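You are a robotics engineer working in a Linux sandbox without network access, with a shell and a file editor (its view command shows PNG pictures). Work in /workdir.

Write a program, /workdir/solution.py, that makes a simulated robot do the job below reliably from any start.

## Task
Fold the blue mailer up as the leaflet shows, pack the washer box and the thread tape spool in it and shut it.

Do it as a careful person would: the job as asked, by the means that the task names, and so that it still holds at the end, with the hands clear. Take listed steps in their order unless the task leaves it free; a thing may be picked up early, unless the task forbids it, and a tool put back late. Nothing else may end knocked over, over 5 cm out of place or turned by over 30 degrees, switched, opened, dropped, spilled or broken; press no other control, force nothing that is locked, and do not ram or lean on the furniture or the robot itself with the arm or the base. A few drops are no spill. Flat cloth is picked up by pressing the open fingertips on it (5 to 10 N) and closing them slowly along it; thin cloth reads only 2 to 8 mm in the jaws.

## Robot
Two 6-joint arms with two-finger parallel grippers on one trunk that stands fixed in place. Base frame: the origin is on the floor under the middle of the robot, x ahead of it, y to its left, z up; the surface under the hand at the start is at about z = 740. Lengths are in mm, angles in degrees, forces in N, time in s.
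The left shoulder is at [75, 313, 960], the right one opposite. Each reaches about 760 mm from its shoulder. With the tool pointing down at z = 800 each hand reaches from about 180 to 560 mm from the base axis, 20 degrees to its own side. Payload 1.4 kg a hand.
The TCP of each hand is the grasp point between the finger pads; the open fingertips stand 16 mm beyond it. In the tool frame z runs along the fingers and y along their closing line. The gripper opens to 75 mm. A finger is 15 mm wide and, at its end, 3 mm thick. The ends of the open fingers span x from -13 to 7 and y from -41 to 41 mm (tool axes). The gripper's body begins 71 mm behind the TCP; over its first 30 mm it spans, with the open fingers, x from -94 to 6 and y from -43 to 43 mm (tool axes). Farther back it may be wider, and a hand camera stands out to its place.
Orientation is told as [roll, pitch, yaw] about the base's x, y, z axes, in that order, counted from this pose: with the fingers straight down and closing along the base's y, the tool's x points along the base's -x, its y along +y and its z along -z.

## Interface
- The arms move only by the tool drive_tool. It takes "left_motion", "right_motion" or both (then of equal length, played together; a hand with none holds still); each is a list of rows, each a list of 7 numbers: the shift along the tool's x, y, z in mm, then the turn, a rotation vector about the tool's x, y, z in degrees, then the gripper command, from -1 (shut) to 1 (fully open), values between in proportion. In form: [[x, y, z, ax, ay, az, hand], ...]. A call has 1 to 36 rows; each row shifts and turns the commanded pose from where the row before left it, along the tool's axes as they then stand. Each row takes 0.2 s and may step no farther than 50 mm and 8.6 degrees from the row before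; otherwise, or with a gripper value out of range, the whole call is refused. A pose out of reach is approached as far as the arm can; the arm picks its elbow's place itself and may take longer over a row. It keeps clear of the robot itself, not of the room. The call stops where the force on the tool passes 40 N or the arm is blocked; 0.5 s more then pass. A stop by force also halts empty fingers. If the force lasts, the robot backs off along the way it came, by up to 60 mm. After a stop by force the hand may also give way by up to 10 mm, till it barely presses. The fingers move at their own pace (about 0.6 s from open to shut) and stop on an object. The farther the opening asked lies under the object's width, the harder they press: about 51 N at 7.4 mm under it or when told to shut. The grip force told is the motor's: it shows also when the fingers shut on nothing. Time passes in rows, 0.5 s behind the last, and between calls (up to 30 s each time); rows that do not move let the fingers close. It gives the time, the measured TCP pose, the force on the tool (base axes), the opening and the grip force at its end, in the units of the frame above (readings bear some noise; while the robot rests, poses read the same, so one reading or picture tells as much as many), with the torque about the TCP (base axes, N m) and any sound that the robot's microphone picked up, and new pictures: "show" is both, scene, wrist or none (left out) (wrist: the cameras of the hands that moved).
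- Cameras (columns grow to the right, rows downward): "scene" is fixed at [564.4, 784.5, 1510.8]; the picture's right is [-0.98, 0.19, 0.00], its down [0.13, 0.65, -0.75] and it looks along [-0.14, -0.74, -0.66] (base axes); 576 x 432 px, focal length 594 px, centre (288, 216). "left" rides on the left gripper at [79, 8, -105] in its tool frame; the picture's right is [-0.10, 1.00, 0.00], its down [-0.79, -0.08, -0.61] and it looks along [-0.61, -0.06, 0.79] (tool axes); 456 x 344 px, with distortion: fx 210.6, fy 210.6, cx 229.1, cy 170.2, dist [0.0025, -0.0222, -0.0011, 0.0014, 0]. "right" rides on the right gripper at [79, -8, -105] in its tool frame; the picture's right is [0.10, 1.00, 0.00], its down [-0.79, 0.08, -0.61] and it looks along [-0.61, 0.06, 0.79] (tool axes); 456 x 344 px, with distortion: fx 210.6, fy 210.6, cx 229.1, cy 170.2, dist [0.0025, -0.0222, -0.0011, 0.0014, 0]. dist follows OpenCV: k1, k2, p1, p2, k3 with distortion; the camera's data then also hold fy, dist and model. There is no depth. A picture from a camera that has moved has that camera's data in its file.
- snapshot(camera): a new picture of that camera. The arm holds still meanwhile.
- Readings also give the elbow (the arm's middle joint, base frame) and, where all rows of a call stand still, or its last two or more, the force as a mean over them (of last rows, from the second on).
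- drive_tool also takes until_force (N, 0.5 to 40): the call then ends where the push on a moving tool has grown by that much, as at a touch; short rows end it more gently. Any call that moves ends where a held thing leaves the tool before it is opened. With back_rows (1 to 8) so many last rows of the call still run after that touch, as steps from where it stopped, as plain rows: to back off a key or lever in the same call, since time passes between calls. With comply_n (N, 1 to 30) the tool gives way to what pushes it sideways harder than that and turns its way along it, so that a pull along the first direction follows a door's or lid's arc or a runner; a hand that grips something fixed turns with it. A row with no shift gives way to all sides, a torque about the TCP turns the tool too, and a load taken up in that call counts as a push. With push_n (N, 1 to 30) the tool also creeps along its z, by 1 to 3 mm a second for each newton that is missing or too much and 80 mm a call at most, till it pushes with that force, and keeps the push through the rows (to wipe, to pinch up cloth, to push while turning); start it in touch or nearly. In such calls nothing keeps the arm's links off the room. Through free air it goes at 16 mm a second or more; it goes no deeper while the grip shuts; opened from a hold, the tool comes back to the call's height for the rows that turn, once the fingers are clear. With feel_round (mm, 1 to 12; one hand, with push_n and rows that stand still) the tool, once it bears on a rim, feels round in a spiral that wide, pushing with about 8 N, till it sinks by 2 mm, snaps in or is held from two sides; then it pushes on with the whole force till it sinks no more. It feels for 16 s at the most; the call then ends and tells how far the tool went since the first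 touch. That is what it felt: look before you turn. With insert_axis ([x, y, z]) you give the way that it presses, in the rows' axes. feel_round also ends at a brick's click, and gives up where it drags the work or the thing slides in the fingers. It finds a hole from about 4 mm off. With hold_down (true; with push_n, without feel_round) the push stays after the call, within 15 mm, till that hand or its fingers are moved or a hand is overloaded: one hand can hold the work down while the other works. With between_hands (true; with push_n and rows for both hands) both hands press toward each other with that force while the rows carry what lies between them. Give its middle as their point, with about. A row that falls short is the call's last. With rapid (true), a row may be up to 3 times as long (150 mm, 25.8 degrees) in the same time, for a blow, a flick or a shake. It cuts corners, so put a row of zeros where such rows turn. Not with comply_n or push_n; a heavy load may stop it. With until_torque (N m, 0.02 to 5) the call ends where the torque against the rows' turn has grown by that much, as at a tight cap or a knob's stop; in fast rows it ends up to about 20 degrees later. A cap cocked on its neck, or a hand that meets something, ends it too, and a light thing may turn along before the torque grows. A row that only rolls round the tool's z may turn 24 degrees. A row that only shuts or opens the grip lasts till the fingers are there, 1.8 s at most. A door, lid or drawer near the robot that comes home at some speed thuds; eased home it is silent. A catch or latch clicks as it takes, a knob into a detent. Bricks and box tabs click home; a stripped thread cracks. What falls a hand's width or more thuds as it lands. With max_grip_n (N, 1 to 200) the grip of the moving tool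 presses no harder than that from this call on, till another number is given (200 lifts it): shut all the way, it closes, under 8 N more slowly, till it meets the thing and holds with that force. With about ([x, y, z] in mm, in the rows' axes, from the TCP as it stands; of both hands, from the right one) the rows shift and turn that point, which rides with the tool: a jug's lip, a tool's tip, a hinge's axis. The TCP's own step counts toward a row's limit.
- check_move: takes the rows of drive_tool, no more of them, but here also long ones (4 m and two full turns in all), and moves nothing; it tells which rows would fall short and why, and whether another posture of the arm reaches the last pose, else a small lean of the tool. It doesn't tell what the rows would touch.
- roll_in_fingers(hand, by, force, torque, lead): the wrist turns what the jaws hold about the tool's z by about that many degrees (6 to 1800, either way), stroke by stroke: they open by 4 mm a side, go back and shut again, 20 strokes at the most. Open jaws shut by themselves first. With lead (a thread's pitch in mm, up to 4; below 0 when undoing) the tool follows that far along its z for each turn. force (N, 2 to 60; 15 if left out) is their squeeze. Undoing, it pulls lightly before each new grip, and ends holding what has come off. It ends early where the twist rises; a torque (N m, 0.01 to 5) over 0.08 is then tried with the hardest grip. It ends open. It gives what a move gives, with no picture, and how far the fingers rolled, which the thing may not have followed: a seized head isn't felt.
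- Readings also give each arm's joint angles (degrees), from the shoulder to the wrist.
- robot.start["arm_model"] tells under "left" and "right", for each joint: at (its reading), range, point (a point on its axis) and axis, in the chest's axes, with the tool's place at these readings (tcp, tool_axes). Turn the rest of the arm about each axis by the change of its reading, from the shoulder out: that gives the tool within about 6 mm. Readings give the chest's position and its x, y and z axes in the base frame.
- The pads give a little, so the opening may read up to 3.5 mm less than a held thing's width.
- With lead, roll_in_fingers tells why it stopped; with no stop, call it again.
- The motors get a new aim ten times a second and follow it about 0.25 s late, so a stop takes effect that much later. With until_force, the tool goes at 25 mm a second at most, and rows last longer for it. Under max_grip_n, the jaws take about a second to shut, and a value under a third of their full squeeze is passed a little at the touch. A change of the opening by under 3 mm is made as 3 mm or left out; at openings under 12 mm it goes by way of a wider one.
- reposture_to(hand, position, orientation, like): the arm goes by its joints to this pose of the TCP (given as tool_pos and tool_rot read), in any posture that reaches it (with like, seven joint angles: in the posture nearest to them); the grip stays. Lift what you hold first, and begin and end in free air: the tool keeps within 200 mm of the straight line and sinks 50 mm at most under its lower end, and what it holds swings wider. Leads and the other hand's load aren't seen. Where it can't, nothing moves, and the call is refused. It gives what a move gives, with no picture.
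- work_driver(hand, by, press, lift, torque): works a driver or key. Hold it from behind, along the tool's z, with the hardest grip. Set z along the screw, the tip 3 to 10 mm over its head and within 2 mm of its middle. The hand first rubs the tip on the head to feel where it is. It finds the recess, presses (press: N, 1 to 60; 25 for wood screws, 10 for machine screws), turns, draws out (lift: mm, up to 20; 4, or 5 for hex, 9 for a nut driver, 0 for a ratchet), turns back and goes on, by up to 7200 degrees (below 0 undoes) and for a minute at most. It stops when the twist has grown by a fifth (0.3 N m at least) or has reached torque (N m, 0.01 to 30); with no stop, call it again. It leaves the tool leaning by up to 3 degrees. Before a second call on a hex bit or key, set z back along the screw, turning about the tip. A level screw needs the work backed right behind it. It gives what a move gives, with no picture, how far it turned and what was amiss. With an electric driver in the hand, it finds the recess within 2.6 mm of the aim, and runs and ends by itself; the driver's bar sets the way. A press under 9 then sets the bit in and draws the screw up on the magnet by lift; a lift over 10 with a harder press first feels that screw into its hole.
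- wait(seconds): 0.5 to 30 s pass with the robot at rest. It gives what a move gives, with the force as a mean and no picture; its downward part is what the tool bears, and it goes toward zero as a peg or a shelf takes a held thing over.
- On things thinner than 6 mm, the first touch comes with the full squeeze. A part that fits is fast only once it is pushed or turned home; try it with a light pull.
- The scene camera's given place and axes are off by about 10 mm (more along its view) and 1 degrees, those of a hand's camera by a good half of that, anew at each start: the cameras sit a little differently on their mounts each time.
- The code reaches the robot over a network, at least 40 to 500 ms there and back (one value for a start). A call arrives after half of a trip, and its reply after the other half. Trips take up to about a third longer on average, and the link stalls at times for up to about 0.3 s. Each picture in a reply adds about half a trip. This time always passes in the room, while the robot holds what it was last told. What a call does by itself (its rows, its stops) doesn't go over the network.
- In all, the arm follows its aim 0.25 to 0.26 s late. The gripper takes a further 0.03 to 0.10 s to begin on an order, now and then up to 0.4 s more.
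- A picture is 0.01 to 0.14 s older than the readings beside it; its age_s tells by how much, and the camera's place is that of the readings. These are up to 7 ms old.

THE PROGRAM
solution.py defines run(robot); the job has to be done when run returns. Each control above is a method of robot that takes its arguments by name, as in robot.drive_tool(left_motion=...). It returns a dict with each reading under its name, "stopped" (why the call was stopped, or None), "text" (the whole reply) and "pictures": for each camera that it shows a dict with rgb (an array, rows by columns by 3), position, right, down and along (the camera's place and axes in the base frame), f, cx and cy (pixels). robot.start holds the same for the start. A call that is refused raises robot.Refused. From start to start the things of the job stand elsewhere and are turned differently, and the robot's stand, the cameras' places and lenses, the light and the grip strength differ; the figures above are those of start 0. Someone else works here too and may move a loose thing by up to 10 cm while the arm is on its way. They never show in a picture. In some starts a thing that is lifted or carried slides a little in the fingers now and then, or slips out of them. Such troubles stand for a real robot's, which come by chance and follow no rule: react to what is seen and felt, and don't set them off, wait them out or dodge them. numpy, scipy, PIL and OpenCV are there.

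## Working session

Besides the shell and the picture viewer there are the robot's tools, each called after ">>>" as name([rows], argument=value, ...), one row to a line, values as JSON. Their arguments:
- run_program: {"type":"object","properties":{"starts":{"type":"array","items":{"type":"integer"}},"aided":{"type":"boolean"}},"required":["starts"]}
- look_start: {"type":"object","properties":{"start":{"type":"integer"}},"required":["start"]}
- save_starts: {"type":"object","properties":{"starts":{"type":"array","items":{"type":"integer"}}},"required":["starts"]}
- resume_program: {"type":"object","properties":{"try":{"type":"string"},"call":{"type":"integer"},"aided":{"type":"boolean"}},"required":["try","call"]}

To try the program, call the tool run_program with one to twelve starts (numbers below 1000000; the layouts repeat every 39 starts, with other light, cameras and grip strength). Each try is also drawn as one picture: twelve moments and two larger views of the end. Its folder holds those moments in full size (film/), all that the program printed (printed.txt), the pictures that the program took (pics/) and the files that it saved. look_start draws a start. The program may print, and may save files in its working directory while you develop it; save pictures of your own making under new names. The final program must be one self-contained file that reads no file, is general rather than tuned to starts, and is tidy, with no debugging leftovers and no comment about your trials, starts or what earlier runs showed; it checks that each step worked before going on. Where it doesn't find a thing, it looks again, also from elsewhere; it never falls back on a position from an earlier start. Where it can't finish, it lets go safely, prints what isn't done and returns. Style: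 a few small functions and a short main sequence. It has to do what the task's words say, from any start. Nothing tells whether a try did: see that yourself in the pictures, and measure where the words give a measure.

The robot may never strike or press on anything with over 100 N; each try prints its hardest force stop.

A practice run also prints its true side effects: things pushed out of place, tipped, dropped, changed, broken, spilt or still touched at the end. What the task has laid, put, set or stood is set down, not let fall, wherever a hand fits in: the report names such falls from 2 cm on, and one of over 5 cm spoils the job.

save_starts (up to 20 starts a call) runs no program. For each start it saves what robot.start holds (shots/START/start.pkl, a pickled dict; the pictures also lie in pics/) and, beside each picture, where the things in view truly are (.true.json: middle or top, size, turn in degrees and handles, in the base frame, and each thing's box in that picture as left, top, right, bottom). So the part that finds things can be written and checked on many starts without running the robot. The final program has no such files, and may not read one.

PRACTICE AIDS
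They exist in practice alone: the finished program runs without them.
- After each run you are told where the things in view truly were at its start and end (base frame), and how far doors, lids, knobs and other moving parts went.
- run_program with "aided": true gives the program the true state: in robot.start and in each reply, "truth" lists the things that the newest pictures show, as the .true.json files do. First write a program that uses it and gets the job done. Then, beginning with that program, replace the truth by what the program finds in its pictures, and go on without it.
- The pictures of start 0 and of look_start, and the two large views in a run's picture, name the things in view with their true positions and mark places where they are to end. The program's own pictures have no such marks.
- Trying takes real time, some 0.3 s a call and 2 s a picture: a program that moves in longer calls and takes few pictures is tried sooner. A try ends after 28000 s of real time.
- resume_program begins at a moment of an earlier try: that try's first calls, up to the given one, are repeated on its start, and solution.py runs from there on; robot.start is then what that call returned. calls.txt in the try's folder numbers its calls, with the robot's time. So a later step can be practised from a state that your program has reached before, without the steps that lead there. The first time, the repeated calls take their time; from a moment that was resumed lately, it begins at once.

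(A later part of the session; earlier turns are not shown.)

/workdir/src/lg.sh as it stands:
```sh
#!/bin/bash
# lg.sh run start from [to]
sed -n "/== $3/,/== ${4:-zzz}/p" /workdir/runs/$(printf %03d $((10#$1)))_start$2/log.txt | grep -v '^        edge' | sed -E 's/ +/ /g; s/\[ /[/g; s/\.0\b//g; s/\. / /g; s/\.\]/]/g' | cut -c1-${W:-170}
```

```bash
cd /workdir/src; sed -n 1,370p steps.py
```

```text
# ---------------------------------------------------------------- looking round

STANDS = [frame(p=shift) @ flat(0, 0, -90) for shift in ((0, 0, 0), (60, 120, 60), (90, -60, 60))]
SURVEY = (([340, 350, 230], [0, -.2, 1], [1, -.2, 0]), ([140, 380, 230], [.25, -.2, 1], [1, -.2, 0]),
          ([260, 450, 220], [0, -.35, 1], [0, -1, 0]))
WORK_VIEWS = (([130, -40, 110], [.15, -.5, .85], [0, -1, 0]), ([135, 0, 150], [0, -.2, 1], [1, 0, 0]),
              ([190, 20, 120], [.55, .1, .83], [-1, 0, 0]), ([130, 0, 120], [.5, 0, .85], [1, 0, 0]),
              ([190, -50, 150], [.62, -.2, .75], [0, -1, 0]))


def survey(cell):
    """Finds the blank, the table and the goods, and chooses where to work."""
    views = []
    for stand in STANDS:
        views += cell.tour(stand, SURVEY)
        for arm in cell.arms.values():
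            own = [view for view in views if view.arm is arm]
            tints = np.array([view.tint(2, 0) for view in own])
            arm.mount, arm.cast = find_mount(own), np.median([arm.cast, *tints[tints > .17]])
        if (blank := find_blank(views)) is not None:
            break
    check(blank is not None, "the blank isn't to be seen")
    cell.box = blank
    cell.see_blank(views)
    cell.goods = {good: find_good(views, good, cell.table, cell.box @ panel_frames({})) for good in GOODS}
    cell.bench, cell.edge_pose = choose_bench(cell.table), choose_edge_pose(cell.table)


def choose_bench(table):
    """The pose for folding: between the arms, and well on the table."""
    def amiss(y):
        return abs(y) + 9 * max(0, 80 - table.depth([400, y, 0])) + 9 * max(0, 60 - table.room_at([400, y - 70]))
    y = min(range(-160, 160, 4), key=amiss)
    return flat(400, y, -90 + y / 10)


def at_edge(table, x, yaw):
    """The blank's pose with its front wall over the table's edge, this far along the edge."""
    along = np.cross(UP, table.inward)
    return flat(*(x * along - table.inward * (table.depth(turn(UP, yaw) @ [HOOK_X, -112, 0]) + OVERHANG))[:2], yaw)


def choose_edge_pose(table):
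    """The pose at the edge that leaves the arms the most leeway for swinging the floor up."""
    def score(box):
        rim = apply(box, RIM_START)
        ease = min(*(leeway(-1, each.pose) for each in swing_aims(box)), leeway(1, hold_back_wall(box, 60).pose),
                   leeway(1, hold_back_wall(box, 5).pose), (rim[RIM_START[:, 1] < 54, 0].min() - 150) / 2)
        return min(ease, 15) - abs(place(box)[2] - square) / 10 - np.sum((table.room_at(rim) < 4) & (table.depth(rim) > 30)) / 2
    square = np.degrees(np.arctan2(-table.inward[0], table.inward[1]))
    return max((at_edge(table, x, square + d) for x in range(-100, 440, 20) for d in range(-28, 29, 7)), key=score)


# ---------------------------------------------------------------- sliding the blank

MIDDLE = frame(p=[0, 50, 0])
PRESS_POINTS = [(0, -60), (0, 20), (0, 100), (0, 210)] + [(s * x, y) for s in NAME for x, y in ((150, 0), (60, 165), (60, -50))]


def next_lay(table, box, goal):
    """Where one stroke should take the blank on its way to the goal. It is turned well away from the edge."""
    start, end = place(box @ MIDDLE), place(goal @ MIDDLE)
    way = end - start
    way[2] = (way[2] + 180) % 360 - 180
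    if abs(way[2]) > 30:
        way[:2] += 80 * table.inward[:2]
        way[2] *= norm(way[:2]) < 90
    return flat(*(start + way / max(1, norm(way[:2]) / 80, abs(way[2]) / 22))) @ inv(MIDDLE)


def press(side, point, height, force=(0, 0, 0), pace=25):
    """Closed fingertips over a point of the table, leaning back as far as the reach asks."""
    reach = (point - shoulder(side)) * [1, 1, 0]
    wrist = UP - unit(reach) * np.interp(norm(reach), [380, 650], [0, .8]) + [0, -.25 * side, 0]
    return aim(np.eye(4), point + height * UP, wrist, [-.3, -side, 0], force=force, pace=pace)


def choose_press_points(table, box, target):
    """For each hand where a stroke starts and ends, allowing for slip: far apart, on the table and within reach."""
    def ease(side, ends):
        poses = [press(side, end, 5).pose for end in ends]
        return min(*(leeway(side, pose) for pose in poses), *(table.room_at(ends) - 25),
                   *(440 - table.depth(apply(pose, np.vstack(HAND))).max() for pose in poses))

    def score(pair):
        (right, _, right_ease), (left, _, left_ease) = pair
        gap = clearance(press(1, right[0], 5).pose, apply(press(-1, left[0], 5).pose, np.vstack(HAND)))
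        gap = min(gap - 60, (left - right)[:, 1].min() - 40)
        return 30 * min(right_ease, left_ease, gap / 3, 10) + norm(left[0] - right[0])
    ends = [np.array([apply(pose, [*point, 0]) for pose in (box, target)]) for point in PRESS_POINTS]
    ends = [np.array([start, end + (end - start) * (.15 + 9 / max(norm(end - start), 6))]) for start, end in ends]
    options = [[(each, side, ease(side, each)) for each in ends] for side in NAME]
    return {side: each for each, side, _ in max(product(*options), key=score)}


def stroke(cell, target):
    """Presses on the blank with both hands and slides it toward the target."""
    points, ways = choose_press_points(cell.table, cell.box, target), {}
    for side, (start, end) in points.items():
        pull = 3.5 * (end - start) / max(norm(end - start), 10) - 9 * UP
        ways[side] = [press(side, start, 70, pace=45), press(side, start, 8), press(side, start, 4, -9 * UP, 10),
                      press(side, start, 4, pull), press(side, end, 4, pull, 12), press(side, end, 5, pace=10),
                      press(side, end, 30, pace=15), press(side, end, 130, pace=40).opened(75)]
    cell.move(ways)
    cell.box = target
    cell.see_blank([cell.view(side) for side in NAME])


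def lies_at_edge(cell):
    off = place(inv(cell.edge_pose) @ cell.box)
    return abs(off[0]) < 20 and abs(off[2]) < 5 and abs(cell.table.depth(apply(cell.box, [HOOK_X, -112, 0])) + OVERHANG) < 8


def slide_to_edge(cell):
    for _ in range(20):
        along = cell.edge_pose[:3, 3] @ np.cross(UP, cell.table.inward)
        cell.edge_pose = at_edge(cell.table, along, place(cell.edge_pose)[2])
        if lies_at_edge(cell):
            return
        stroke(cell, next_lay(cell.table, cell.box, cell.edge_pose))
    raise Trouble("the blank doesn't slide to the table's edge")


def measure_arms(cell):
    """Learns the arms' errors in the postures of the work."""
    cell.see_blank(cell.tour(cell.bench, WORK_VIEWS))


# ---------------------------------------------------------------- front and back wall

HOOK_X, OVERHANG, SWING = -50, 42, 104


def walled(box, side, wall, angle):
    """A wall's frame: x along its crease toward this side, y into the box and z up the wall."""
    R = [[1, 0, 0], [0, -wall * sin(angle), wall * cos(angle)], [0, cos(angle), sin(angle)]]
    return sided(box, side) @ frame(R, [0, wall * 53.9, 1.5])


def tipped(box, angle):
    """The mailer's frame with the floor swung up about the back crease."""
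    return box @ hinge([0, 53.9, 1.5], [-1, 0, 0], angle)


def hold_back_wall(box, height, force=0):
    return aim(box, [55, 84, height], [.55, .58, .6], [1, 0, 0], force=[0, 0, -force])


def hook(box, angle, force=0, slope=60):
    """The left hand's lower finger under the front wall, with the floor swung up by this angle."""
    def ray(a):
        return np.array([0, -cos(a), sin(a)])
    point = [HOOK_X, 53.9, 1.5] + 165.8 * ray(angle) - 1.5 * ray(angle + 90) - 25 * ray(max(angle, slope))
    push = force * (ray(angle + 90) - ray(angle) * (angle < slope))
    return aim(box, point, ray(slope), [-1, 0, 0], 72, UP, push, pace=14)


def wall_grip(box, side, angle, gap=0, press=0, torque=0, tilt=38, pace=14):
    """A hand's pinch on the front wall, which presses the box down and bends the wall inward."""
    F = walled(box, side, -1, angle)
    down = F[:3, :3].T @ [0, 0, -press]
    return aim(F, [44, 0, 34], tilted(tilt), [1, 0, 0], gap, None, down, np.cross([0, 0, -34], down) - [torque, 0, 0], pace)


def swing_aims(box):
    """The left hand's chief poses while it swings the floor up and lays it down again."""
    return [hook(box, 0).shifted(box[:3, :3] @ [0, -28, -4]), *(hook(box, angle) for angle in (0, 50, SWING)),
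            *(wall_grip(tipped(box, angle), -1, 62 - angle, tilt=24) for angle in (57, 0))]


def pinches_card(cell, side):
    return 1 < cell.arms[side].opening < 7


def swing_floor(cell):
    """Creases the back wall: the right hand holds it down, and the left one swings the floor up over it."""
    slide_to_edge(cell)
    box, under = cell.box, hook(cell.box, 0)
    cell.go(1, hold_back_wall(box, 12).shifted(110 * UP, 40), hold_back_wall(box, 30), hold_back_wall(box, 9),
            hold_back_wall(box, 5, 11))
    cell.go(-1, *(under.shifted(box[:3, :3] @ by, pace) for by, pace in
                  (([0, -28, 150], 40), ([0, -28, 40], 35), ([0, -28, -4], 15), ([0, 0, -4], 10))),
            *(hook(box, angle, .7 + angle / 130) for angle in np.linspace(10, SWING, 9)))
    cell.wait(3)
    cell.go(-1, hook(box, 85), hook(box, 65), *(wall_grip(tipped(box, 57), -1, 3, gap, tilt=24) for gap in (66, 20, 0, 0)))
    check(pinches_card(cell, -1), "the front wall wasn't caught")
    lifted = hold_back_wall(box, 15)
    cell.rest({1: [hold_back_wall(box, 9), lifted, lifted.backed(60)]})


def crease_front(cell):
    """Lays the floor down by the pinched front wall, takes it to the bench and bends that wall well over."""
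    def grip(box, angle, **options):
        return wall_grip(box, -1, angle, tilt=24, **options)
    box, turned = cell.box, cell.bench @ frame(turn(UP, 24))
    way = inv(box) @ turned
    way = np.r_[way[:3, 3], rotvec(way[:3, :3])]
    cell.go(-1, *(grip(tipped(box, angle), 62 - angle, press=1) for angle in (45, 33, 20)),
            grip(box, 65, press=2, torque=100),
            *(grip(box @ twist(way * share), 85, press=2, torque=130) for share in np.linspace(0, 1, 5)),
            *(grip(turned, angle, press=1 + angle / 50, torque=2.1 * angle) for angle in (100, 115, 128, 140)))
    cell.wait(11)
    cell.box = cell.bench @ frame(turn(UP, -10))
    cell.go(-1, grip(turned, 115, press=1, torque=100), grip(turned, 88, press=1), grip(cell.box, 88, press=1),
            grip(cell.box, 85))
    let_go(cell, -1)
    cell.look({"front": 81, "back": 45})


def let_go(cell, side, distance=70, gap=30):
    """Opens a hand and draws it back."""
    cell.hold(None)
    here = cell.arms[side].aim
    slack = Aim(here.pose, gap)
    cell.rest({side: [here.opened(here.gap), slack, slack.backed(distance), slack.backed(distance).shifted(40 * UP)]})


def crease_back(cell):
    """Bends the back wall well over by its right ear."""
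    def grip(angle, gap=0, torque=0, out=0, pace=14):
        F = walled(box, 1, 1, angle)
        down = F[:3, :3].T @ [0, 0, -torque / 108 - (torque > 0)]
        return aim(F, [104 + out, 0, 33 + out / 4], tilted(30), [-1, 0, 0], gap, None, down,
                   np.cross([0, 0, -33], down) - [torque, 0, 0], pace)
    box, rest = cell.box, cell.angles["back"]
    first = max(rest, 47) + 10
    cell.go(1, grip(80, 45, out=90, pace=40), grip(first, 45, out=45, pace=30), grip(first, 45, pace=20),
            grip(first), grip(first))
    check(pinches_card(cell, 1), "the back wall wasn't caught")
    cell.go(1, *(grip(angle, torque=4 * (angle - max(rest, angle / 2))) for angle in np.linspace(first + 15, 140, 5)))
    cell.wait(11)
    cell.rest({1: [grip(110, torque=100), grip(84), grip(84, 30), grip(84, 30, out=45, pace=30),
                   grip(84, 30, out=90, pace=40)]})
    cell.look({"back": 78})


def take_front_wall(cell, side):
    """One hand takes the box by its front wall and holds it at the bench."""
    if cell.holder == side:
        return
    if cell.holder:
        let_go(cell, cell.holder)
        cell.look()
    around = wall_grip(cell.box, side, cell.angles["front"], 36, pace=20)
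    cell.go(side, around.backed(70).shifted(50 * UP, 40), around.backed(45), around, around.opened(0),
            wall_grip(cell.box, side, 88, press=1), wall_grip(cell.bench, side, 88, press=2))
    check(pinches_card(cell, side), "the front wall wasn't caught")
    cell.box, cell.angles["front"] = cell.bench, 88
    cell.hold(side)
    cell.look()


def back_to_bench(cell):
    """Slides the box back if it has wandered from the bench."""
    off = place(inv(cell.bench) @ cell.box)
    if norm(off[:2]) > 25 or abs(off[2]) > 8:
        take_front_wall(cell, -1)
        let_go(cell, -1)
        cell.look()


# ---------------------------------------------------------------- ears and sides

def fold_ear(cell, side, wall):
    """Pokes an ear far inward, so that it springs back to square. At first its wall comes along."""
    def poke(angle, force=0, clear=0):
        F = walled(cell.box, side, wall, np.interp(angle, [0, 20, 70, 110], [rest, 90, 90, rest]))
        normal = np.array([-sin(angle), cos(angle), 0])
        height = np.interp(angle, [40, 70, 130], [25, 17, 8]) if wall > 0 else 17
        lean = np.interp(angle, [0, 60, 150], [-.05, .05, .45])
        return aim(F, [85 + 36 * cos(angle), 36 * sin(angle), height] - (5 + clear) * normal,
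                   tilted(np.interp(height, [17, 25], [35, 41])) + [0, lean, 0], [-1, 0, 0],
                   force=force * (normal - .35 * UP * (angle > 95)), pace=14)
    take_front_wall(cell, -side)
    ear, rest = named(side, WALL[wall] + " ear"), cell.angles[WALL[wall]]
    before, after = poke(0, clear=12), poke(85, clear=8)
    cell.go(side, before.backed(70, 40), before.backed(35), before,
            *(poke(angle, np.interp(angle, [0, 20, 150], [0, 1.6, 2.4])) for angle in np.linspace(20, 150, 7)))
    cell.wait(6)
    cell.rest({side: [poke(125, 1), poke(105), after, after.backed(70)]})
    cell.look({ear: 88})
    check(cell.angles[ear] > 65, "an ear doesn't stay in")


ROLL = ((45, 50, 40), (70, 48, 40), (100, 45, 39), (115, 42, 38), (130, 38, 37), (145, 33, 36), (160, 30, 32))


def on_inner_wall(raised, bent, out):
    """A point on the inner wall's outside, with the outer wall raised and the inner one bent over by these angles."""
    legs = ((58, raised), (7, raised + bent / 2), (out, raised + bent), (2, raised + bent - 90))
    return np.array([88.2, 0, 1.5]) + sum(length * tilted(90 - angle) for length, angle in legs)


def astride(F, point, tilt, gap, force=(0, 0, 0), pace=12):
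    """A hand astride a side of the box, with its inner finger at this point."""
    wrist = tilted(tilt) * cos(32) + [0, -sin(32), 0]
    return aim(F, point, wrist, [0, -1, 0], gap, tilted(90 + tilt), force, pace=pace)


def raise_side(cell, side):
    """The holding hand rolls the box a little, the other gets under the lifted side and raises it."""
    def rolled(share):
        return wall_grip(frame(p=8 * share * UP) @ box @ hinge([-side * 88.2, 0, 0], [0, -side, 0], 15 * share), -side, 88)
    box, F, under = cell.box, sided(cell.box, side), on_inner_wall(20, 15, 40)
    cell.go(-side, rolled(.5), rolled(1))
    cell.go(side, astride(F, under + [70, 0, 25], 58, 0, pace=40), astride(F, under + [40, 0, -4], 58, 0, pace=25),
            astride(F, under, 58, 0, pace=20))
    cell.go(-side, rolled(.5), wall_grip(box, -side, 88, press=3))
    cell.go(side, *(astride(F, on_inner_wall(raised, bent, 42), 55, gap, raised / 80 * tilted(-raised - bent))
                    for raised, bent, gap in ((36, 14, 0), (52, 15, 20), (68, 16, 40), (84, 20, 54))))


def rolling(box, side, bent, prop, out, raised=90, loose=0):
    """One finger props the outer wall so high up, and the other rolls the inner wall over and down."""
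    point = on_inner_wall(raised, bent, out)
    span = point - ([88.2, 0, 0] + prop * tilted(90 - raised) + 2 * tilted(180 - raised))
    return astride(sided(box, side), point + loose / 2 * unit(span), np.degrees(np.arctan2(span[2], -span[0])),
                   norm(span) + loose, np.array([-1.2 * (bent < 90), 0, -bent / 50]) * (not loose))


def around_lid(box, side, angle, gap, out=0, pace=20):
    return aim(walled(box, side, 1, angle), [62 + out, 0, 112 + out / 3], tilted(70), UP, gap, pace=pace)


def hold_upright(cell, side):
    """One hand sets the back wall upright, so that its ear is out of the way, and holds the box by the lid."""
    cell.go(side, *(around_lid(cell.box, side, *each) for each in
                    ((88, 70, 95, 40), (80, 70, 80), (80, 70), (84, 8), (92, 8), (92, 0))))
    check(pinches_card(cell, side), "the lid wasn't caught")
    cell.hold(side)


def seat_tabs(cell, side):
    """Pinches the inner wall to the outer one; then the inner finger alone drags its tabs down into their slots."""
    def inner(x, height, gap, out=0, down=0):
        return astride(F, [x, 0, height], 0, gap, [out, down / 4, -down])
    F = sided(cell.box, side)
    cell.go(side, inner(57, 24, 30, 0, 1), inner(51, 15, 36, 0, 1), inner(49, 4, 38, 0, 3))
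    height = cell.arms[side].pose()[2, 3] - TABLE + 10
    cell.go(side, *(inner(87 - gap, height, gap) for gap in (38, 24, 15, 9, 9, 9)))
    cell.work(inner(78, height, 9, 4, 2), inner(78, height, 15, 4, 3), *[inner(78, height, 15, 4.5, 16)] * 3)
    free = inner(55, height, 60)
    cell.work(inner(78, height, 15, 2, 8), inner(72, height, 22, 0, 3), free, free.shifted(75 * UP, 25))


def press_side(cell, side):
    """Presses on top of a side, so that its tabs click home."""
    def top(height, force=0, pace=20):
        return aim(sided(cell.box, side), [81, 0, height], [.15, -.25, 1], [1, 0, 0],
                   force=[0, force / 8, -force], pace=pace)
    cell.go(side, top(100, pace=35), top(80), top(63, 2, 10), top(61, 24))
    cell.wait(1.5)
    cell.rest({side: [top(62, 2), top(100)]})


def fold_side(cell, side):
    """Raises the outer wall, and locks the inner wall over the ears."""
    def state(*angles):
        return {named(side, part): angle for part, angle in zip(("outer", "top", "inner"), angles)}
    clicks, sprung = cell.clicks, state(52, 48, 63)
    take_front_wall(cell, -side)
    if cell.angles[named(side, "outer")] < 25:
        raise_side(cell, side)
        cell.go(side, *(rolling(cell.box, side, *each) for each in ROLL[:3]))
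    else:
        above = [rolling(cell.box, side, 85, 45, 39, raised, 14 * (raised < 55)) for raised in (54, 60, 75, 90)]
        cell.go(side, above[0].backed(60, 40), *above, rolling(cell.box, side, *ROLL[2]))
    cell.angles.update(sprung)
```

```bash
cd /workdir/src; sed -n 371,740p steps.py
```

```text
    if cell.angles[named(-side, "outer")] < 80:
        let_go(cell, -side)
        hold_upright(cell, -side)
    cell.go(side, *(rolling(cell.box, side, *each) for each in ROLL[3:]))
    cell.wait(4)
    seat_tabs(cell, side)
    press_side(cell, side)
    let_go(cell, -side, 95, 50)
    clicked = cell.clicks > clicks
    cell.angles.update(dict.fromkeys(WALL.values(), 88 if cell.clicks else 82))
    cell.look(*[state(90, 90, 90)] if clicked else [sprung, state(0, 0, 0), state(90, 75, 105)])
    check(clicked and cell.angles[named(side, "outer")] > 80, "the tabs haven't clicked home")


# ---------------------------------------------------------------- the goods

FAR, TILTS = 660, (32, 42)
FOLDED = {crease: 90 for crease in PANELS if crease.split()[-1] not in ("floor", "lid", "flap", "wing")}


def rim_points(box, angles):
    return np.einsum("nij,nj->ni", (box @ panel_frames(angles))[RIM_PANEL, :3], np.c_[RIM_START, np.ones(len(RIM_START))])


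def grasp(pose, tilt, slope=0, gap=75, force=0, pace=20):
    """The left hand round a good, leaning toward the x of its pose."""
    return aim(pose @ hinge([0, 0, 9], [1, 0, 0], slope), [-tilt / 14, 0, 2 + 6 * sin(tilt)], tilted(tilt), [1, 0, 0], gap,
               force=[0, 0, -force], pace=pace)


def choose_grasp(cell, good, pose, mailer, tilts):
    """How easily the good can be taken at this pose beside the mailer's points, and by which pose, tilt and slope."""
    def ease(option):
        taking = grasp(*option)
        poses = taking.pose, taking.backed(100).pose, taking.shifted(30 * UP).pose
        return min(*(leeway(-1, each) for each in poses), *(clearance(each, points) / 2 - 4 for each in poses), 14) - abs(option[2]) / 3
    others = [apply(at, GOODS[0].solid * [1.4, 1.4, 1]) for other, at in cell.goods.items() if other is not good and at is not None]
    points = np.vstack([mailer[mailer[:, 2] > TABLE + 10], *others, np.zeros(3)])
    poses = [pose @ frame(turn(UP, heading)) for heading in range(0, 360, 20 if good.round else 180)]
    best = max(product(poses, tilts, (0,) if good.round else (0, -10, 10)), key=ease)
    return ease(best), best


def seek(cell, good, views):
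    """Finds the good in these views or, failing that, from elsewhere."""
    for stand in (*STANDS, None):
        cell.goods[good] = find_good(views, good, cell.table, cell.box @ panel_frames(cell.angles))
        if cell.goods[good] is not None:
            return
        check(stand is not None, f"the {good.name} isn't to be seen")
        views = cell.tour(frame(p=50 * UP) @ stand, SURVEY)


def within_reach(pose):
    """The pose, or one nearer to the left arm if it lies too far out for a grasp."""
    way = (shoulder(-1) - pose[:3, 3]) * [1, 1, 0]
    return frame(p=unit(way) * (norm(way) - FAR + 35)) @ pose if norm(way) > FAR else pose


def draw_near(cell, good):
    """Slides a good within reach, with a fingertip on top of it."""
    def tip(point, height, force=0, pace=15):
        return aim(np.eye(4), point + (good.height + height) * UP, UP + 1.1 * near, np.cross(near, UP),
                   force=force * (near / 2 - UP), pace=pace)
    start, cell.goods[good] = cell.goods[good][:3, 3], within_reach(cell.goods[good])
    end = cell.goods[good][:3, 3]
    near = unit(end - start)
    cell.go(-1, tip(start + 30 * near, 60, pace=35), tip(start, 12), tip(start, -3, 3), tip(end, -3, 3),
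            tip(end - 5 * near, 0), tip(end, 50))


def reach_round(cell, good, tilts):
    """Brings the open left hand round the good, with a look from above and one at the end. Gives the grasp."""
    arm, mailer = cell.arms[-1], rim_points(cell.box, cell.angles)
    for looks in range(10):
        if looks and within_reach(cell.goods[good]) is not cell.goods[good]:
            draw_near(cell, good)
        _, hold = choose_grasp(cell, good, within_reach(cell.goods[good]), mailer, tilts)
        near, over = grasp(*hold).backed(30), grasp(*hold).backed(100, 40)
        far = not looks or arm.opening < 70 or norm(over.pose[:3, 3] - arm.pose()[:3, 3]) > 60
        if far:
            cell.go(-1, over.shifted(60 * UP, 40), over)
        if not far or looks > 3:
            cell.go(-1, over, near, grasp(*hold, force=1, pace=10))
            seen = find_good([cell.view(-1)], good, cell.table, cell.box @ panel_frames(cell.angles))
            if seen is None or norm(seen[:3, 3] - hold[0][:3, 3]) < 12:
                return hold
            cell.go(-1, near, over)
        seek(cell, good, [cell.view(-1)])
    raise Trouble(f"the hand can't get round the {good.name}")


def pick(cell, good, tilts):
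    """Takes the good with the left hand and lifts it a little. Gives the hand's tilt."""
    hold = reach_round(cell, good, tilts)
    cell.go(-1, grasp(*hold, gap=0, force=1), *[grasp(*hold, gap=0)] * 3, grasp(*hold[:2], gap=0).shifted(26 * UP, 15),
            max_grip_n=25)
    check(holds(cell, good), f"the {good.name} wasn't caught")
    return hold[1]


def holds(cell, good):
    return -6 < cell.arms[-1].opening - good.width < 4


def put(cell, good, pose, tilt, over):
    """Carries the good by way of these poses, sets it down at the last one and lets go."""
    cell.go(-1, *(grasp(each, tilt, gap=0, pace=25) for each in over))
    check(holds(cell, good), f"the {good.name} has slipped out")
    cell.go(-1, grasp(frame(p=8 * UP) @ pose, tilt, gap=0, pace=15), grasp(pose, tilt, gap=0, force=1.5, pace=8))
    check(holds(cell, good), f"the {good.name} has slipped out")
    free = grasp(pose, tilt, gap=good.width + 7)
    cell.go(-1, free, free, free.backed(20, 10), free.backed(45), free.backed(45).shifted(60 * UP), max_grip_n=200)


def swept_points(cell):
    """The points that the blank passes on its way to the edge and on to the bench, and those where the hands work."""
    lays, turned = [cell.box], cell.bench @ frame(turn(UP, 24))
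    for _ in range(14):
        lays.append(next_lay(cell.table, lays[-1], cell.edge_pose))
    carried = [flat(*each) for each in np.linspace(place(cell.edge_pose), place(turned), 6)]
    carried += [cell.bench @ frame(turn(UP, yaw)) for yaw in (12, 0, -10)]
    hands = apply(cell.bench, list(product(range(-280, 281, 40), range(-100, 121, 44), [0])))
    return np.vstack([hands, *(rim_points(each, {}) for each in lays), *(rim_points(each, {"back": 45}) for each in carried)])


def clear_way(cell, good):
    """Moves the good aside if it lies in the blank's way or couldn't be packed from where it is."""
    def suits(pose, margin):
        return (norm((swept - pose[:3, 3])[:, :2], axis=1).min() > 45 + 2 * margin
                and choose_grasp(cell, good, pose, folded, TILTS)[0] > margin)
    swept, folded = swept_points(cell), rim_points(cell.bench, FOLDED)
    if cell.goods[good] is None:
        seek(cell, good, [])
    if suits(cell.goods[good], 3):
        return
    spots = GRID[::5, ::5][(cell.table.room[::5, ::5] > 55) & (norm(GRID[::5, ::5] - shoulder(-1), axis=2) < 720)]
    others = [at[:3, 3] for other, at in cell.goods.items() if other is not good and at is not None]
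    poses = [flat(*spot[:2], np.degrees(np.arctan2(*(shoulder(-1) - spot)[1::-1])))
             for spot in sorted(spots, key=lambda spot: norm(spot - cell.goods[good][:3, 3]))
             if all(norm(spot - other) > 95 for other in others)]
    pose = next((pose for margin in (8, 3, 0) for pose in poses if suits(pose, margin)), None)
    check(pose is not None, f"there is no room for the {good.name}")
    tilt = pick(cell, good, [tilt for tilt in (18, *TILTS) if leeway(-1, grasp(pose, tilt).pose) > 0] or TILTS)
    put(cell, good, pose, tilt, [frame(p=26 * UP) @ pose])
    cell.goods[good] = pose


def pack(cell, good):
    """Carries the good round the lid's wing and over the left side, and sets it on the floor."""
    back_to_bench(cell)
    tilt = pick(cell, good, TILTS)
    start = apply(inv(cell.box), cell.goods[good][:3, 3])
    y = tilt - 29
    way = [(-205, np.clip(start[1], 0, 110), 26), (-205, -5, 26), (-150, -5, 72), (good.slot, -5, 72), (good.slot, y, 62),
           (good.slot, y, 3)]
    *over, slot = [cell.box @ frame(turn(UP, -90), point) for point in way]
    put(cell, good, slot, tilt, over)
    cell.goods[good] = None
    cell.rest({-1: [cell.arms[-1].aim.shifted(-130 * cell.box[:3, 0] - 20 * cell.box[:3, 1])]})
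    cell.look()


# ---------------------------------------------------------------- the lid

def lidded(box, side, lean):
    """The lid's frame, like a wall's, at this lean from the vertical."""
    return walled(box @ frame(p=58 * UP), side, 1, 90 + lean)


def flapped(box, side, lean, bend):
    return lidded(box, side, lean) @ frame(turn([-1, 0, 0], bend), 104.7 * UP)


def lean_of_lid(cell):
    return cell.angles["back"] + cell.angles["lid"] - 90


def take_lid(cell, side):
    """One hand holds the box by the lid, from the side, across the wing that is still flat."""
    def grip(lean, gap=0, press=0):
        return aim(lidded(cell.box, side, lean), [59, 0, 28], tilted(65), -UP, gap, force=[0, 0, -press])
    if cell.holder != side:
        around = grip(lean_of_lid(cell), 56)
        cell.go(side, around.backed(125, 40), around, around.opened(0), grip(0, press=3), grip(0, press=3))
        check(pinches_card(cell, side), "the lid wasn't caught")
        cell.angles["lid"] = 90 - cell.angles["back"]
        cell.hold(side)
        cell.look()


def take_flap(cell, side):
    """One hand holds the box by the folded flap."""
    F = flapped(cell.box, side, lean_of_lid(cell), cell.angles["flap"])
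    around, pressed = (aim(F, [44, 0, 22], tilted(45), [1, 0, 0], gap, force=-press * F[2, :3]) for gap, press in ((40, 0), (0, 5)))
    cell.go(side, around.backed(70, 40), around, around.opened(0), pressed, pressed)
    check(pinches_card(cell, side), "the flap wasn't caught")
    cell.hold(side)
    cell.look()


def fold_wing(cell, side):
    """One finger sweeps the wing inward; the other gets behind the lid, and both squeeze the wing on."""
    def sweep(angle, gap=0, force=0, clear=0, out=35):
        normal = np.array([-sin(angle), cos(angle), 0])
        point = [77 + out * cos(angle), out * sin(angle), np.interp(angle, [90, 150], [48, 36])]
        point = point - (clear + np.interp(angle, [0, 80, 100], [5.5, 4.5, 1.5])) * normal
        wrist = tilted(65) + [0, np.interp(angle, [0, 60, 95, 135], [.14, .25, .25, .05]), 0]
        return aim(lidded(cell.box, side, lean_of_lid(cell)), point, wrist, -UP, gap, [0, -1, 0],
                   force * normal * [1, angle < 100, 0], pace=14)
    cell.work(sweep(0, clear=14).backed(50, 40), sweep(0, clear=14), sweep(20, 0, .9), sweep(40, 0, 1.7))
    cell.work(sweep(60, 0, 2.3), sweep(78, 46, 2.9))
    cell.work(sweep(95, 46, 3.3), sweep(115, 41, 3), sweep(135, 29, 2))
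    cell.work(sweep(150, 19.3, out=32), sweep(160, 14, out=31))
    cell.wait(6)
    cell.work(sweep(135, 32, 1), sweep(110, 43), sweep(85, 46, clear=6), sweep(85, 46, clear=6).backed(45))
    cell.rest({side: []})
    cell.look({named(side, "wing"): 92})
    check(cell.angles[named(side, "wing")] > 86, "a wing doesn't stay in")


def fold_first_wing(cell):
    back_to_bench(cell)
    take_lid(cell, -1)
    fold_wing(cell, 1)


def fold_flap(cell):
    """Pokes the flap over, only so far that it still springs against the front wall when shut."""
    def poke(angle, force=0, clear=0, pace=10):
        normal = np.array([0, cos(angle), -sin(angle)])
        out = np.interp(angle, [50, 100], [44, 37])
        point = [25, out * sin(angle), 104.7 + out * cos(angle)] - (5 + clear) * normal
        wrist = tilted(np.interp(angle, [0, 90], [36, 24])) + [0, .12, 0]
        return aim(lidded(cell.box, 1, lean_of_lid(cell)), point, wrist, [1, 0, 0],
                   force=force * np.array([0, cos(angle - 18), -sin(angle - 18)]), pace=pace)
    take_lid(cell, -1)
    cell.work(poke(0, clear=16).backed(55, 40), poke(0, clear=16, pace=20), poke(10, 1.5))
    reached, force = 10, 3
    for _ in range(14):
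        goal = min(reached + 15, 104)
        cell.work(poke(goal, force))
        _, ahead, up = apply(inv(lidded(cell.box, 1, lean_of_lid(cell))), cell.arms[1].pose()[:3, 3])
        reached = np.degrees(np.arctan2(ahead, up - 104.7)) + 7
        force = np.clip(force + (goal - reached) / 8, 3, 10)
        if reached > 100:
            break
    cell.wait(4)
    cell.work(poke(80, 2), poke(55, clear=8), poke(55, clear=8).backed(50))
    cell.rest({1: []})
    cell.look({"flap": 62})
    check(cell.angles["flap"] > 45, "the flap doesn't stay bent")


def fold_second_wing(cell):
    if cell.holder:
        let_go(cell, -1, 125, 36)
        cell.look()
    take_flap(cell, 1)
    fold_wing(cell, -1)
    let_go(cell, 1, gap=36)
    cell.look()


def straddle(box, lean, bend, force, loose=0):
    """The right hand astride the crease between lid and flap, with a finger on each."""
    front = apply(flapped(np.eye(4), 1, lean, bend), [0, -1.5, 33])
    gap = apply(lidded(np.eye(4), 1, lean), [0, -1.5, (front[2] - 60) / cos(lean)])[1] - front[1]
    return aim(box, front, tilted(np.interp(lean, [0, 26], [24, 12])), [1, 0, 0], gap + loose, [0, 1, 0], [0, -force / 10, -force], pace=12)


def swing_lid(cell, lean):
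    """Turns the hand that has wedged the flap about the lid's crease, till the lid leans so far."""
    here, crease = cell.arms[1].aim, apply(cell.box, [0, 53.9, 59.5])
    cell.go(1, *(Aim(hinge(crease, cell.box[:3, 0], angle) @ here.pose, here.gap, np.r_[-4.5 * UP, 0, 0, 0], 12)
                 for angle in np.linspace(0, lean - lean_of_lid(cell), 4)[1:]))
    cell.look({"lid": lean, "flap": cell.angles["flap"]})


def tighten_wedge(cell):
    """Squeezes the flap toward the lid till it will pass behind the front wall."""
    for _ in range(5):
        here, short = cell.arms[1].aim, 125 - cell.angles["flap"]
        if short < 6:
            return
        cell.go(1, Aim(here.backed(-short / 6).pose, here.gap - max(3, short / 3), np.r_[-4.5 * UP, 0, 0, 0], 4))
        cell.look({"lid": cell.angles["lid"], "flap": 116})
    raise Trouble("the flap slips from the fingers")


def shut(cell):
    """Brings the lid down, wedges the flap in behind the front wall and presses the lid home."""
    def on_lid(lean, force=0, lift=0):
        point = apply(lidded(np.eye(4), 1, lean), [0, -1.5 - lift, 72])
        return aim(cell.box, point, [.15, -.2, 1], [1, 0, 0], 66, [0, -1, 0], [0, 0, -force], [-33 * force, 0, 0], 12)
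    box, over = cell.box, straddle(cell.box, 0, cell.angles["flap"], 0, 14)
    cell.go(1, over.shifted(box[:3, :3] @ [60, -30, 40], 40), over.shifted(20 * UP, 25), over, straddle(box, 6, 85, 2.2, 14),
            straddle(box, 11, 100, 3.6, 10), straddle(box, 16, 102, 4), straddle(box, 26, 116, 4.7))
    cell.look({"lid": 24, "flap": 110})
    for lean in (46, 72):
        tighten_wedge(cell)
        swing_lid(cell, lean)
    check(lean_of_lid(cell) > 64 and cell.angles["flap"] > 95, "the flap hasn't gone in")
    cell.go(1, on_lid(73, 4))
    cell.go(1, on_lid(82, 5.5), on_lid(90, 7), on_lid(91, 9))
    cell.wait(12)
    cell.rest({1: [on_lid(90, 3), on_lid(90, lift=10), on_lid(90, lift=60)]})
    cell.angles["flap"] = 88
    cell.look({"lid": 90})
    check(lean_of_lid(cell) > 84, "the lid doesn't stay shut")


# ---------------------------------------------------------------- the job

def get_clear(cell):
    """Lets go of everything, a good only on the ground, and takes both hands back."""
    cell.hold(None)
    for side, arm in cell.arms.items():
        here = arm.aim.opened(arm.aim.gap)
        if here.gap == 0 and arm.opening > 35:
            here = here.shifted((TABLE + 14 - here.pose[2, 3]) * UP, 10)
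        slack = here.opened(min(arm.opening + 24, 75))
        way = [here, slack, slack, slack.backed(60, 20), slack.backed(60).shifted(50 * UP)]
        if cell.bench is not None and norm(here.pose - home(cell.bench, side).pose) > 20:
            cell.go(side, *way, max_grip_n=200)
            cell.rest({side: []})


def attempt(cell, step, *args):
    """Tries a step up to four times, with a new look after each mishap. Gives what went wrong at last, or None."""
    for tries in range(4):
        try:
            if tries and cell.bench is not None:
                cell.look()
            step(cell, *args)
            return None
        except (Trouble, cell.robot.Refused) as trouble:
            mishap = trouble
        with suppress(Trouble, cell.robot.Refused):
            get_clear(cell)
    return mishap


STEPS = [("finding the things", survey),
         *((f"clearing the {good.name} out of the way", clear_way, good) for good in GOODS),
         ("sliding the blank to the edge", slide_to_edge),
         ("measuring the arms", measure_arms),
         ("raising the front and the back wall", swing_floor),
         ("creasing the front wall", crease_front),
         ("creasing the back wall", crease_back),
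         *((f"folding in the {named(side, WALL[wall])} ear", fold_ear, side, wall) for side in (1, -1) for wall in (-1, 1)),
         *((f"locking the {named(side, 'side')}", fold_side, side) for side in (-1, 1)),
         *((f"packing the {good.name}", pack, good) for good in GOODS),
         ("folding the right wing", fold_first_wing),
         ("folding the flap", fold_flap),
         ("folding the left wing", fold_second_wing),
         ("shutting the lid", shut)]


def run(robot):
    cell = Cell(robot)
    for index, (name, *step) in enumerate(STEPS):
        if mishap := attempt(cell, *step):
            print(f"Gave up {name}: {mishap}. Not done: {', '.join(name for name, *_ in STEPS[index:])}.")
            return
    print("The mailer is folded, packed and shut.")
```

```bash
cd /workdir/src; ./lg.sh 62 8 sideR | head -75
```

```text
== sideR (call 142)
 #145 take_front_wall:1013 t461 l p[-46 -50 37] e[0 2.2 1.5] o2.5
 LOOK 146 take_front_wall:1018 cpu 1 est [405 -0.6 -89.7] front=88 back=90 Ri=3 Rfe=95 Rbe=90 Lo=90 Lt=92 Li=89 Lfe=88 Lbe=89
 true [407, -8, 742] -90 t0 front=88 back=89 Rfe=91 Rbe=88 Lo=90 Lt=80 Li=99 Lfe=90 Lbe=90
 #147 raise_side:1073 t464 l p[-53 -57 51] e[-2 -0.6 -2.5] o2.5
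 #148 raise_side:1074 t466 r p[189 -6 45] e[1.7 -2.9 -1.3] o0
 #149 raise_side:1076 t468 l p[-45 -58 36] e[-2 1.6 0.8] o2.5
 #150 raise_side:1077 t471 r p[105 -8 83] e[2.1 -2.6 -1.9] o54
 #151 fold_side:1132 t474 r p[68 -1 50] e[1.2 -0.4 -2 ] o48.1
 #152 fold_side:1140 t476 r p[78 1 33] e[-1.9 1.7 2.3] o19.7
 #154 seat_tabs:1106 t482 r p[70 2 5] e[2.3 1.9 1.1] o38.9
 true [414, -5, 741] -89 t0 front=88 back=89 Ro=89 Rt=98 Ri=55 Rfe=89 Rbe=89 Lo=90 Lt=80 Li=99 Lfe=90 Lbe=90
 TEXT 156 stopped in row 7 (right hand): the held thing left the tool; the commanded pose is now the measured one
 #157 seat_tabs:1108 t487 r p[81 4 13] e[1.3 0.3 -2 ] o12.8
 true [412, -8, 743] -90 t1 front=89 back=89 Ro=90 Rt=81 Ri=100 Rfe=90 Rbe=90 Lo=90 Lt=80 Li=99 Lfe=90 Lbe=90
 #159 work:738 t491 r p[89 5 4] e[7 -7.2 -10.9] o15.5 | l p[-45 -58 36] e[0.3 -1.5 0.4] o2.5
 #160 work:738 t494 r p[84 9 89] e[1.9 1.2 -1.1] o59.8 | l p[-45 -58 37] e[0.2 1.3 1.7] o2.5
 #161 press_side:1119 t499 r p[84 -4 58] e[3.1 -3.9 -3.3] o0
 #163 press_side:1121 t508 r p[189 -54 149] e[0.3 -1.9 -0.8] o75
 #164 let_go:983 t513 l p[-191 -59 147] e[0.3 -3.1 -3.3] o75
 LOOK 166 fold_side:1147 cpu 2.3 est [405.7 -1.1 -90 ] front=89 back=88 Ro=91 Rt=74 Ri=99 Rfe=93 Rbe=90 Lo=90 Lt=93 Li=89 Lfe=89 Lbe=89
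 true [407, -8, 741] -91 t0 front=89? back=90? Ro=90 Rt=83 Ri=96 Rfe=90 Rbe=90 Lo=90 Lt=80 Li=99 Lfe=90 Lbe=90
TROUBLE fold_side the tabs haven't clicked home
 LOOK 168 attempt:1470 cpu 1.8 est [406.2 -1.1 -90 ] front=89 back=88 Ro=91 Rt=74 Ri=99 Rfe=93 Rbe=90 Lo=90 Lt=93 Li=89 Lfe=90 Lbe=89
 true [407, -8, 741] -91 t0 front=89? back=90? Ro=90 Rt=83 Ri=96 Rfe=90 Rbe=90 Lo=90 Lt=80 Li=99 Lfe=90 Lbe=90
 #169 take_front_wall:1013 t525 l p[-46 -56 38] e[-1 5.5 2.2] o2.5
 LOOK 170 take_front_wall:1018 cpu 0.8 est [408.9 2.4 -89.5] front=87 back=89 Ro=90 Rt=74 Ri=99 Rfe=93 Rbe=90 Lo=91 Lt=93 Li=89 Lfe=90 Lbe=89
 true [412, -5, 744] -90 t2 front=89 back=90 Ro=90? Rt=83 Ri=96 Rfe=90 Rbe=90? Lo=90 Lt=80 Li=99 Lfe=90 Lbe=90
 #171 fold_side:1135 t531 r p[72 -4 45] e[4.8 -5.4 -7 ] o48.9
 #172 fold_side:1140 t533 r p[86 -10 20] e[6.6 -10 -10.4] o21.4
 #174 seat_tabs:1106 t540 r p[72 -2 6] e[4.1 -1.1 1.8] o39.1
 true [412, -4, 742] -90 t0 front=87 back=90 Ro=90 Rt=83 Ri=96 Rfe=90 Rbe=90 Lo=90 Lt=80 Li=99 Lfe=90 Lbe=90
 #176 seat_tabs:1108 t543 r p[85 0 14] e[1.7 -0.1 -2.3] o9.4
 true [411, -4, 744] -90 t3 front=90 back=90 Ro=90 Rt=84 Ri=97 Rfe=90 Rbe=90 Lo=90 Lt=80 Li=99 Lfe=90 Lbe=90
 #178 work:738 t546 r p[92 2 4] e[6.5 -8 -11.4] o16 | l p[-43 -57 36] e[-1.3 -3.4 0.7] o2.5
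 #179 work:738 t549 r p[84 8 93] e[-0.2 2.5 1.8] o59.6 | l p[-43 -58 38] e[-0.5 -0.4 2 ] o2.5
 #180 press_side:1119 t555 r p[85 -5 58] e[3.7 -4.7 -3.2] o0
 #182 press_side:1121 t563 r p[190 -52 150] e[-1.1 1.3 0.4] o74.8
 #183 let_go:983 t569 l p[-187 -50 151] e[1 1.2 1.3] o75
 LOOK 185 fold_side:1147 cpu 2.5 est [404.4 0.7 -89.6] front=89 back=88 Ro=91 Rt=74 Ri=105 Rfe=92 Rbe=91 Lo=90 Lt=93 Li=89 Lfe=90 Lbe=89
 true [405, -6, 741] -90 t0 front=89? back=90? Ro=90 Rt=85 Ri=94 Rfe=90 Rbe=90 Lo=90 Lt=80 Li=99 Lfe=90 Lbe=90
TROUBLE fold_side the tabs haven't clicked home
 LOOK 187 attempt:1470 cpu 1.7 est [404.1 0.7 -89.6] front=89 back=88 Ro=91 Rt=74 Ri=105 Rfe=92 Rbe=91 Lo=90 Lt=93 Li=88 Lfe=90 Lbe=89
 true [405, -6, 741] -90 t0 front=89? back=90? Ro=90 Rt=85 Ri=94 Rfe=90 Rbe=90 Lo=90 Lt=80 Li=99 Lfe=90 Lbe=90
 #188 take_front_wall:1013 t581 l p[-44 -54 38] e[-0.4 4.9 2.9] o2.5
 LOOK 189 take_front_wall:1018 cpu 0.8 est [408.7 2.2 -89.5] front=87 back=89 Ro=91 Rt=74 Ri=105 Rfe=92 Rbe=91 Lo=91 Lt=93 Li=88 Lfe=90 Lbe=89
 true [412, -5, 743] -90 t2 front=89 back=90 Ro=90? Rt=85 Ri=94 Rfe=90 Rbe=90? Lo=90 Lt=80 Li=99 Lfe=90 Lbe=90
 #190 fold_side:1135 t587 r p[71 -6 46] e[4.3 -7 -6.4] o49.8
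 #191 fold_side:1140 t589 r p[87 -13 20] e[7.2 -12.8 -10.9] o21.6
 #193 seat_tabs:1106 t596 r p[72 -3 6] e[4 -2.6 1.9] o38.4
 true [412, -5, 742] -90 t0 front=88 back=90 Ro=90 Rt=85 Ri=94 Rfe=89 Rbe=90 Lo=90 Lt=80 Li=99 Lfe=90 Lbe=90
 #195 seat_tabs:1108 t599 r p[84 -1 16] e[0.9 -0.7 0.5] o9
 true [411, -4, 744] -90 t2 front=90 back=90 Ro=90 Rt=86 Ri=94 Rfe=90 Rbe=90 Lo=90 Lt=80 Li=99 Lfe=90 Lbe=90
 #197 work:738 t603 r p[92 1 4] e[6.9 -10.5 -11.9] o15.1 | l p[-42 -58 37] e[-0.6 -4.2 1.4] o2.5
 #198 work:738 t606 r p[84 7 90] e[-0 0.8 -0.6] o60.5 | l p[-43 -58 38] e[-0 -0.9 2.6] o2.5
 #199 press_side:1119 t611 r p[85 -7 58] e[3.6 -6.4 -3.4] o0
 #201 press_side:1121 t620 r p[192 -53 150] e[0.9 -0.8 0.1] o75
 #202 let_go:983 t625 l p[-188 -52 148] e[0.2 -0.6 -1.6] o75
 LOOK 204 fold_side:1147 cpu 2.2 est [403.8 -0.6 -89.9] front=89 back=88 Ro=90 Rt=68 Ri=101 Rfe=91 Rbe=91 Lo=90 Lt=93 Li=88 Lfe=90 Lbe=89
 true [405, -7, 741] -91 t0 front=89? back=90? Ro=90 Rt=88 Ri=92 Rfe=90 Rbe=90 Lo=90 Lt=80 Li=99 Lfe=90 Lbe=90
TROUBLE fold_side the tabs haven't clicked home
 LOOK 206 attempt:1470 cpu 1.6 est [403.7 -0 -89.8] front=89 back=88 Ro=90 Rt=68 Ri=101 Rfe=91 Rbe=91 Lo=90 Lt=93 Li=88 Lfe=89 Lbe=89
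 true [405, -7, 741] -91 t0 front=89? back=90? Ro=90 Rt=88 Ri=92 Rfe=90 Rbe=90 Lo=90 Lt=80 Li=99 Lfe=90 Lbe=90
 #207 take_front_wall:1013 t637 l p[-45 -53 39] e[-0.4 5.9 3.9] o2.5
 LOOK 208 take_front_wall:1018 cpu 0.9 est [409.4 2 -89.3] front=87 back=89 Ro=90 Rt=68 Ri=101 Rfe=91 Rbe=91 Lo=92 Lt=93 Li=88 Lfe=89 Lbe=90
 true [413, -7, 744] -90 t2 front=89 back=90 Ro=90? Rt=88 Ri=92 Rfe=90 Rbe=90? Lo=90 Lt=80 Li=99 Lfe=90 Lbe=90
 #209 fold_side:1135 t643 r p[72 -6 44] e[4.5 -6.9 -8.2] o48.9
 #210 fold_side:1140 t645 r p[85 -13 20] e[5.3 -12.5 -10.6] o21.4
 #212 seat_tabs:1106 t651 r p[70 -1 5] e[1 0.4 1.5] o36.3
 true [414, -5, 742] -89 t0 front=88 back=90 Ro=90 Rt=88 Ri=92 Rfe=90 Rbe=90 Lo=90 Lt=80 Li=99 Lfe=90 Lbe=90
 #214 seat_tabs:1108 t655 r p[86 -1 14] e[1.5 -0.6 -1.6] o8.6
 true [413, -4, 744] -89 t3 front=90 back=90 Ro=90 Rt=89 Ri=92 Rfe=90 Rbe=90 Lo=90 Lt=80 Li=99 Lfe=90 Lbe=90
 #216 work:738 t658 r p[92 1 4] e[6.3 -9 -11.1] o14.9 | l p[-43 -57 38] e[-1.2 -3 2.2] o2.5
 #217 work:738 t661 r p[84 8 94] e[-0.6 2.2 3.5] o59.6 | l p[-43 -58 39] e[-0.6 0.2 3.6] o2.5
 #218 press_side:1119 t667 r p[85 -5 58] e[3.8 -4.8 -3.1] o0
```

```bash
cd /workdir/runs; for s in 43 36 57 29 13; do echo "--- $s"; cat 062_start$s/printed.txt | tail -8; ls 062_start$s | grep -v -E '^(v|look|sig|st_)' | tr '\n' ' '; echo; done
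```

```text
--- 43
TROUBLE fold_ear an ear doesn't stay in
calls.txt film film.png log.txt pics printed.txt solution.py 
--- 36
calls.txt film film.png log.txt pics printed.txt solution.py 
--- 57
calls.txt film film.png log.txt pics printed.txt solution.py 
--- 29
TROUBLE clear_way the thread tape spool has slipped out
TROUBLE slide_to_edge stopped in row 28 (left hand): the force on the tool passed its limit at 40 N (the readings are from after the stop); the commanded pose is now the measured one
TROUBLE fold_ear stopped in row 20 (left hand): the force on the tool passed its limit at 40 N (the readings are from after the stop); the commanded pose is now the measured one
calls.txt film film.png log.txt pics printed.txt solution.py 
--- 13
TROUBLE clear_way stopped in row 7 (left hand): the force on the tool passed its limit at 40 N (the readings are from after the stop); the commanded pose is now the measured one
TROUBLE fold_side the tabs haven't clicked home
calls.txt film film.png log.txt pics printed.txt solution.py 
```

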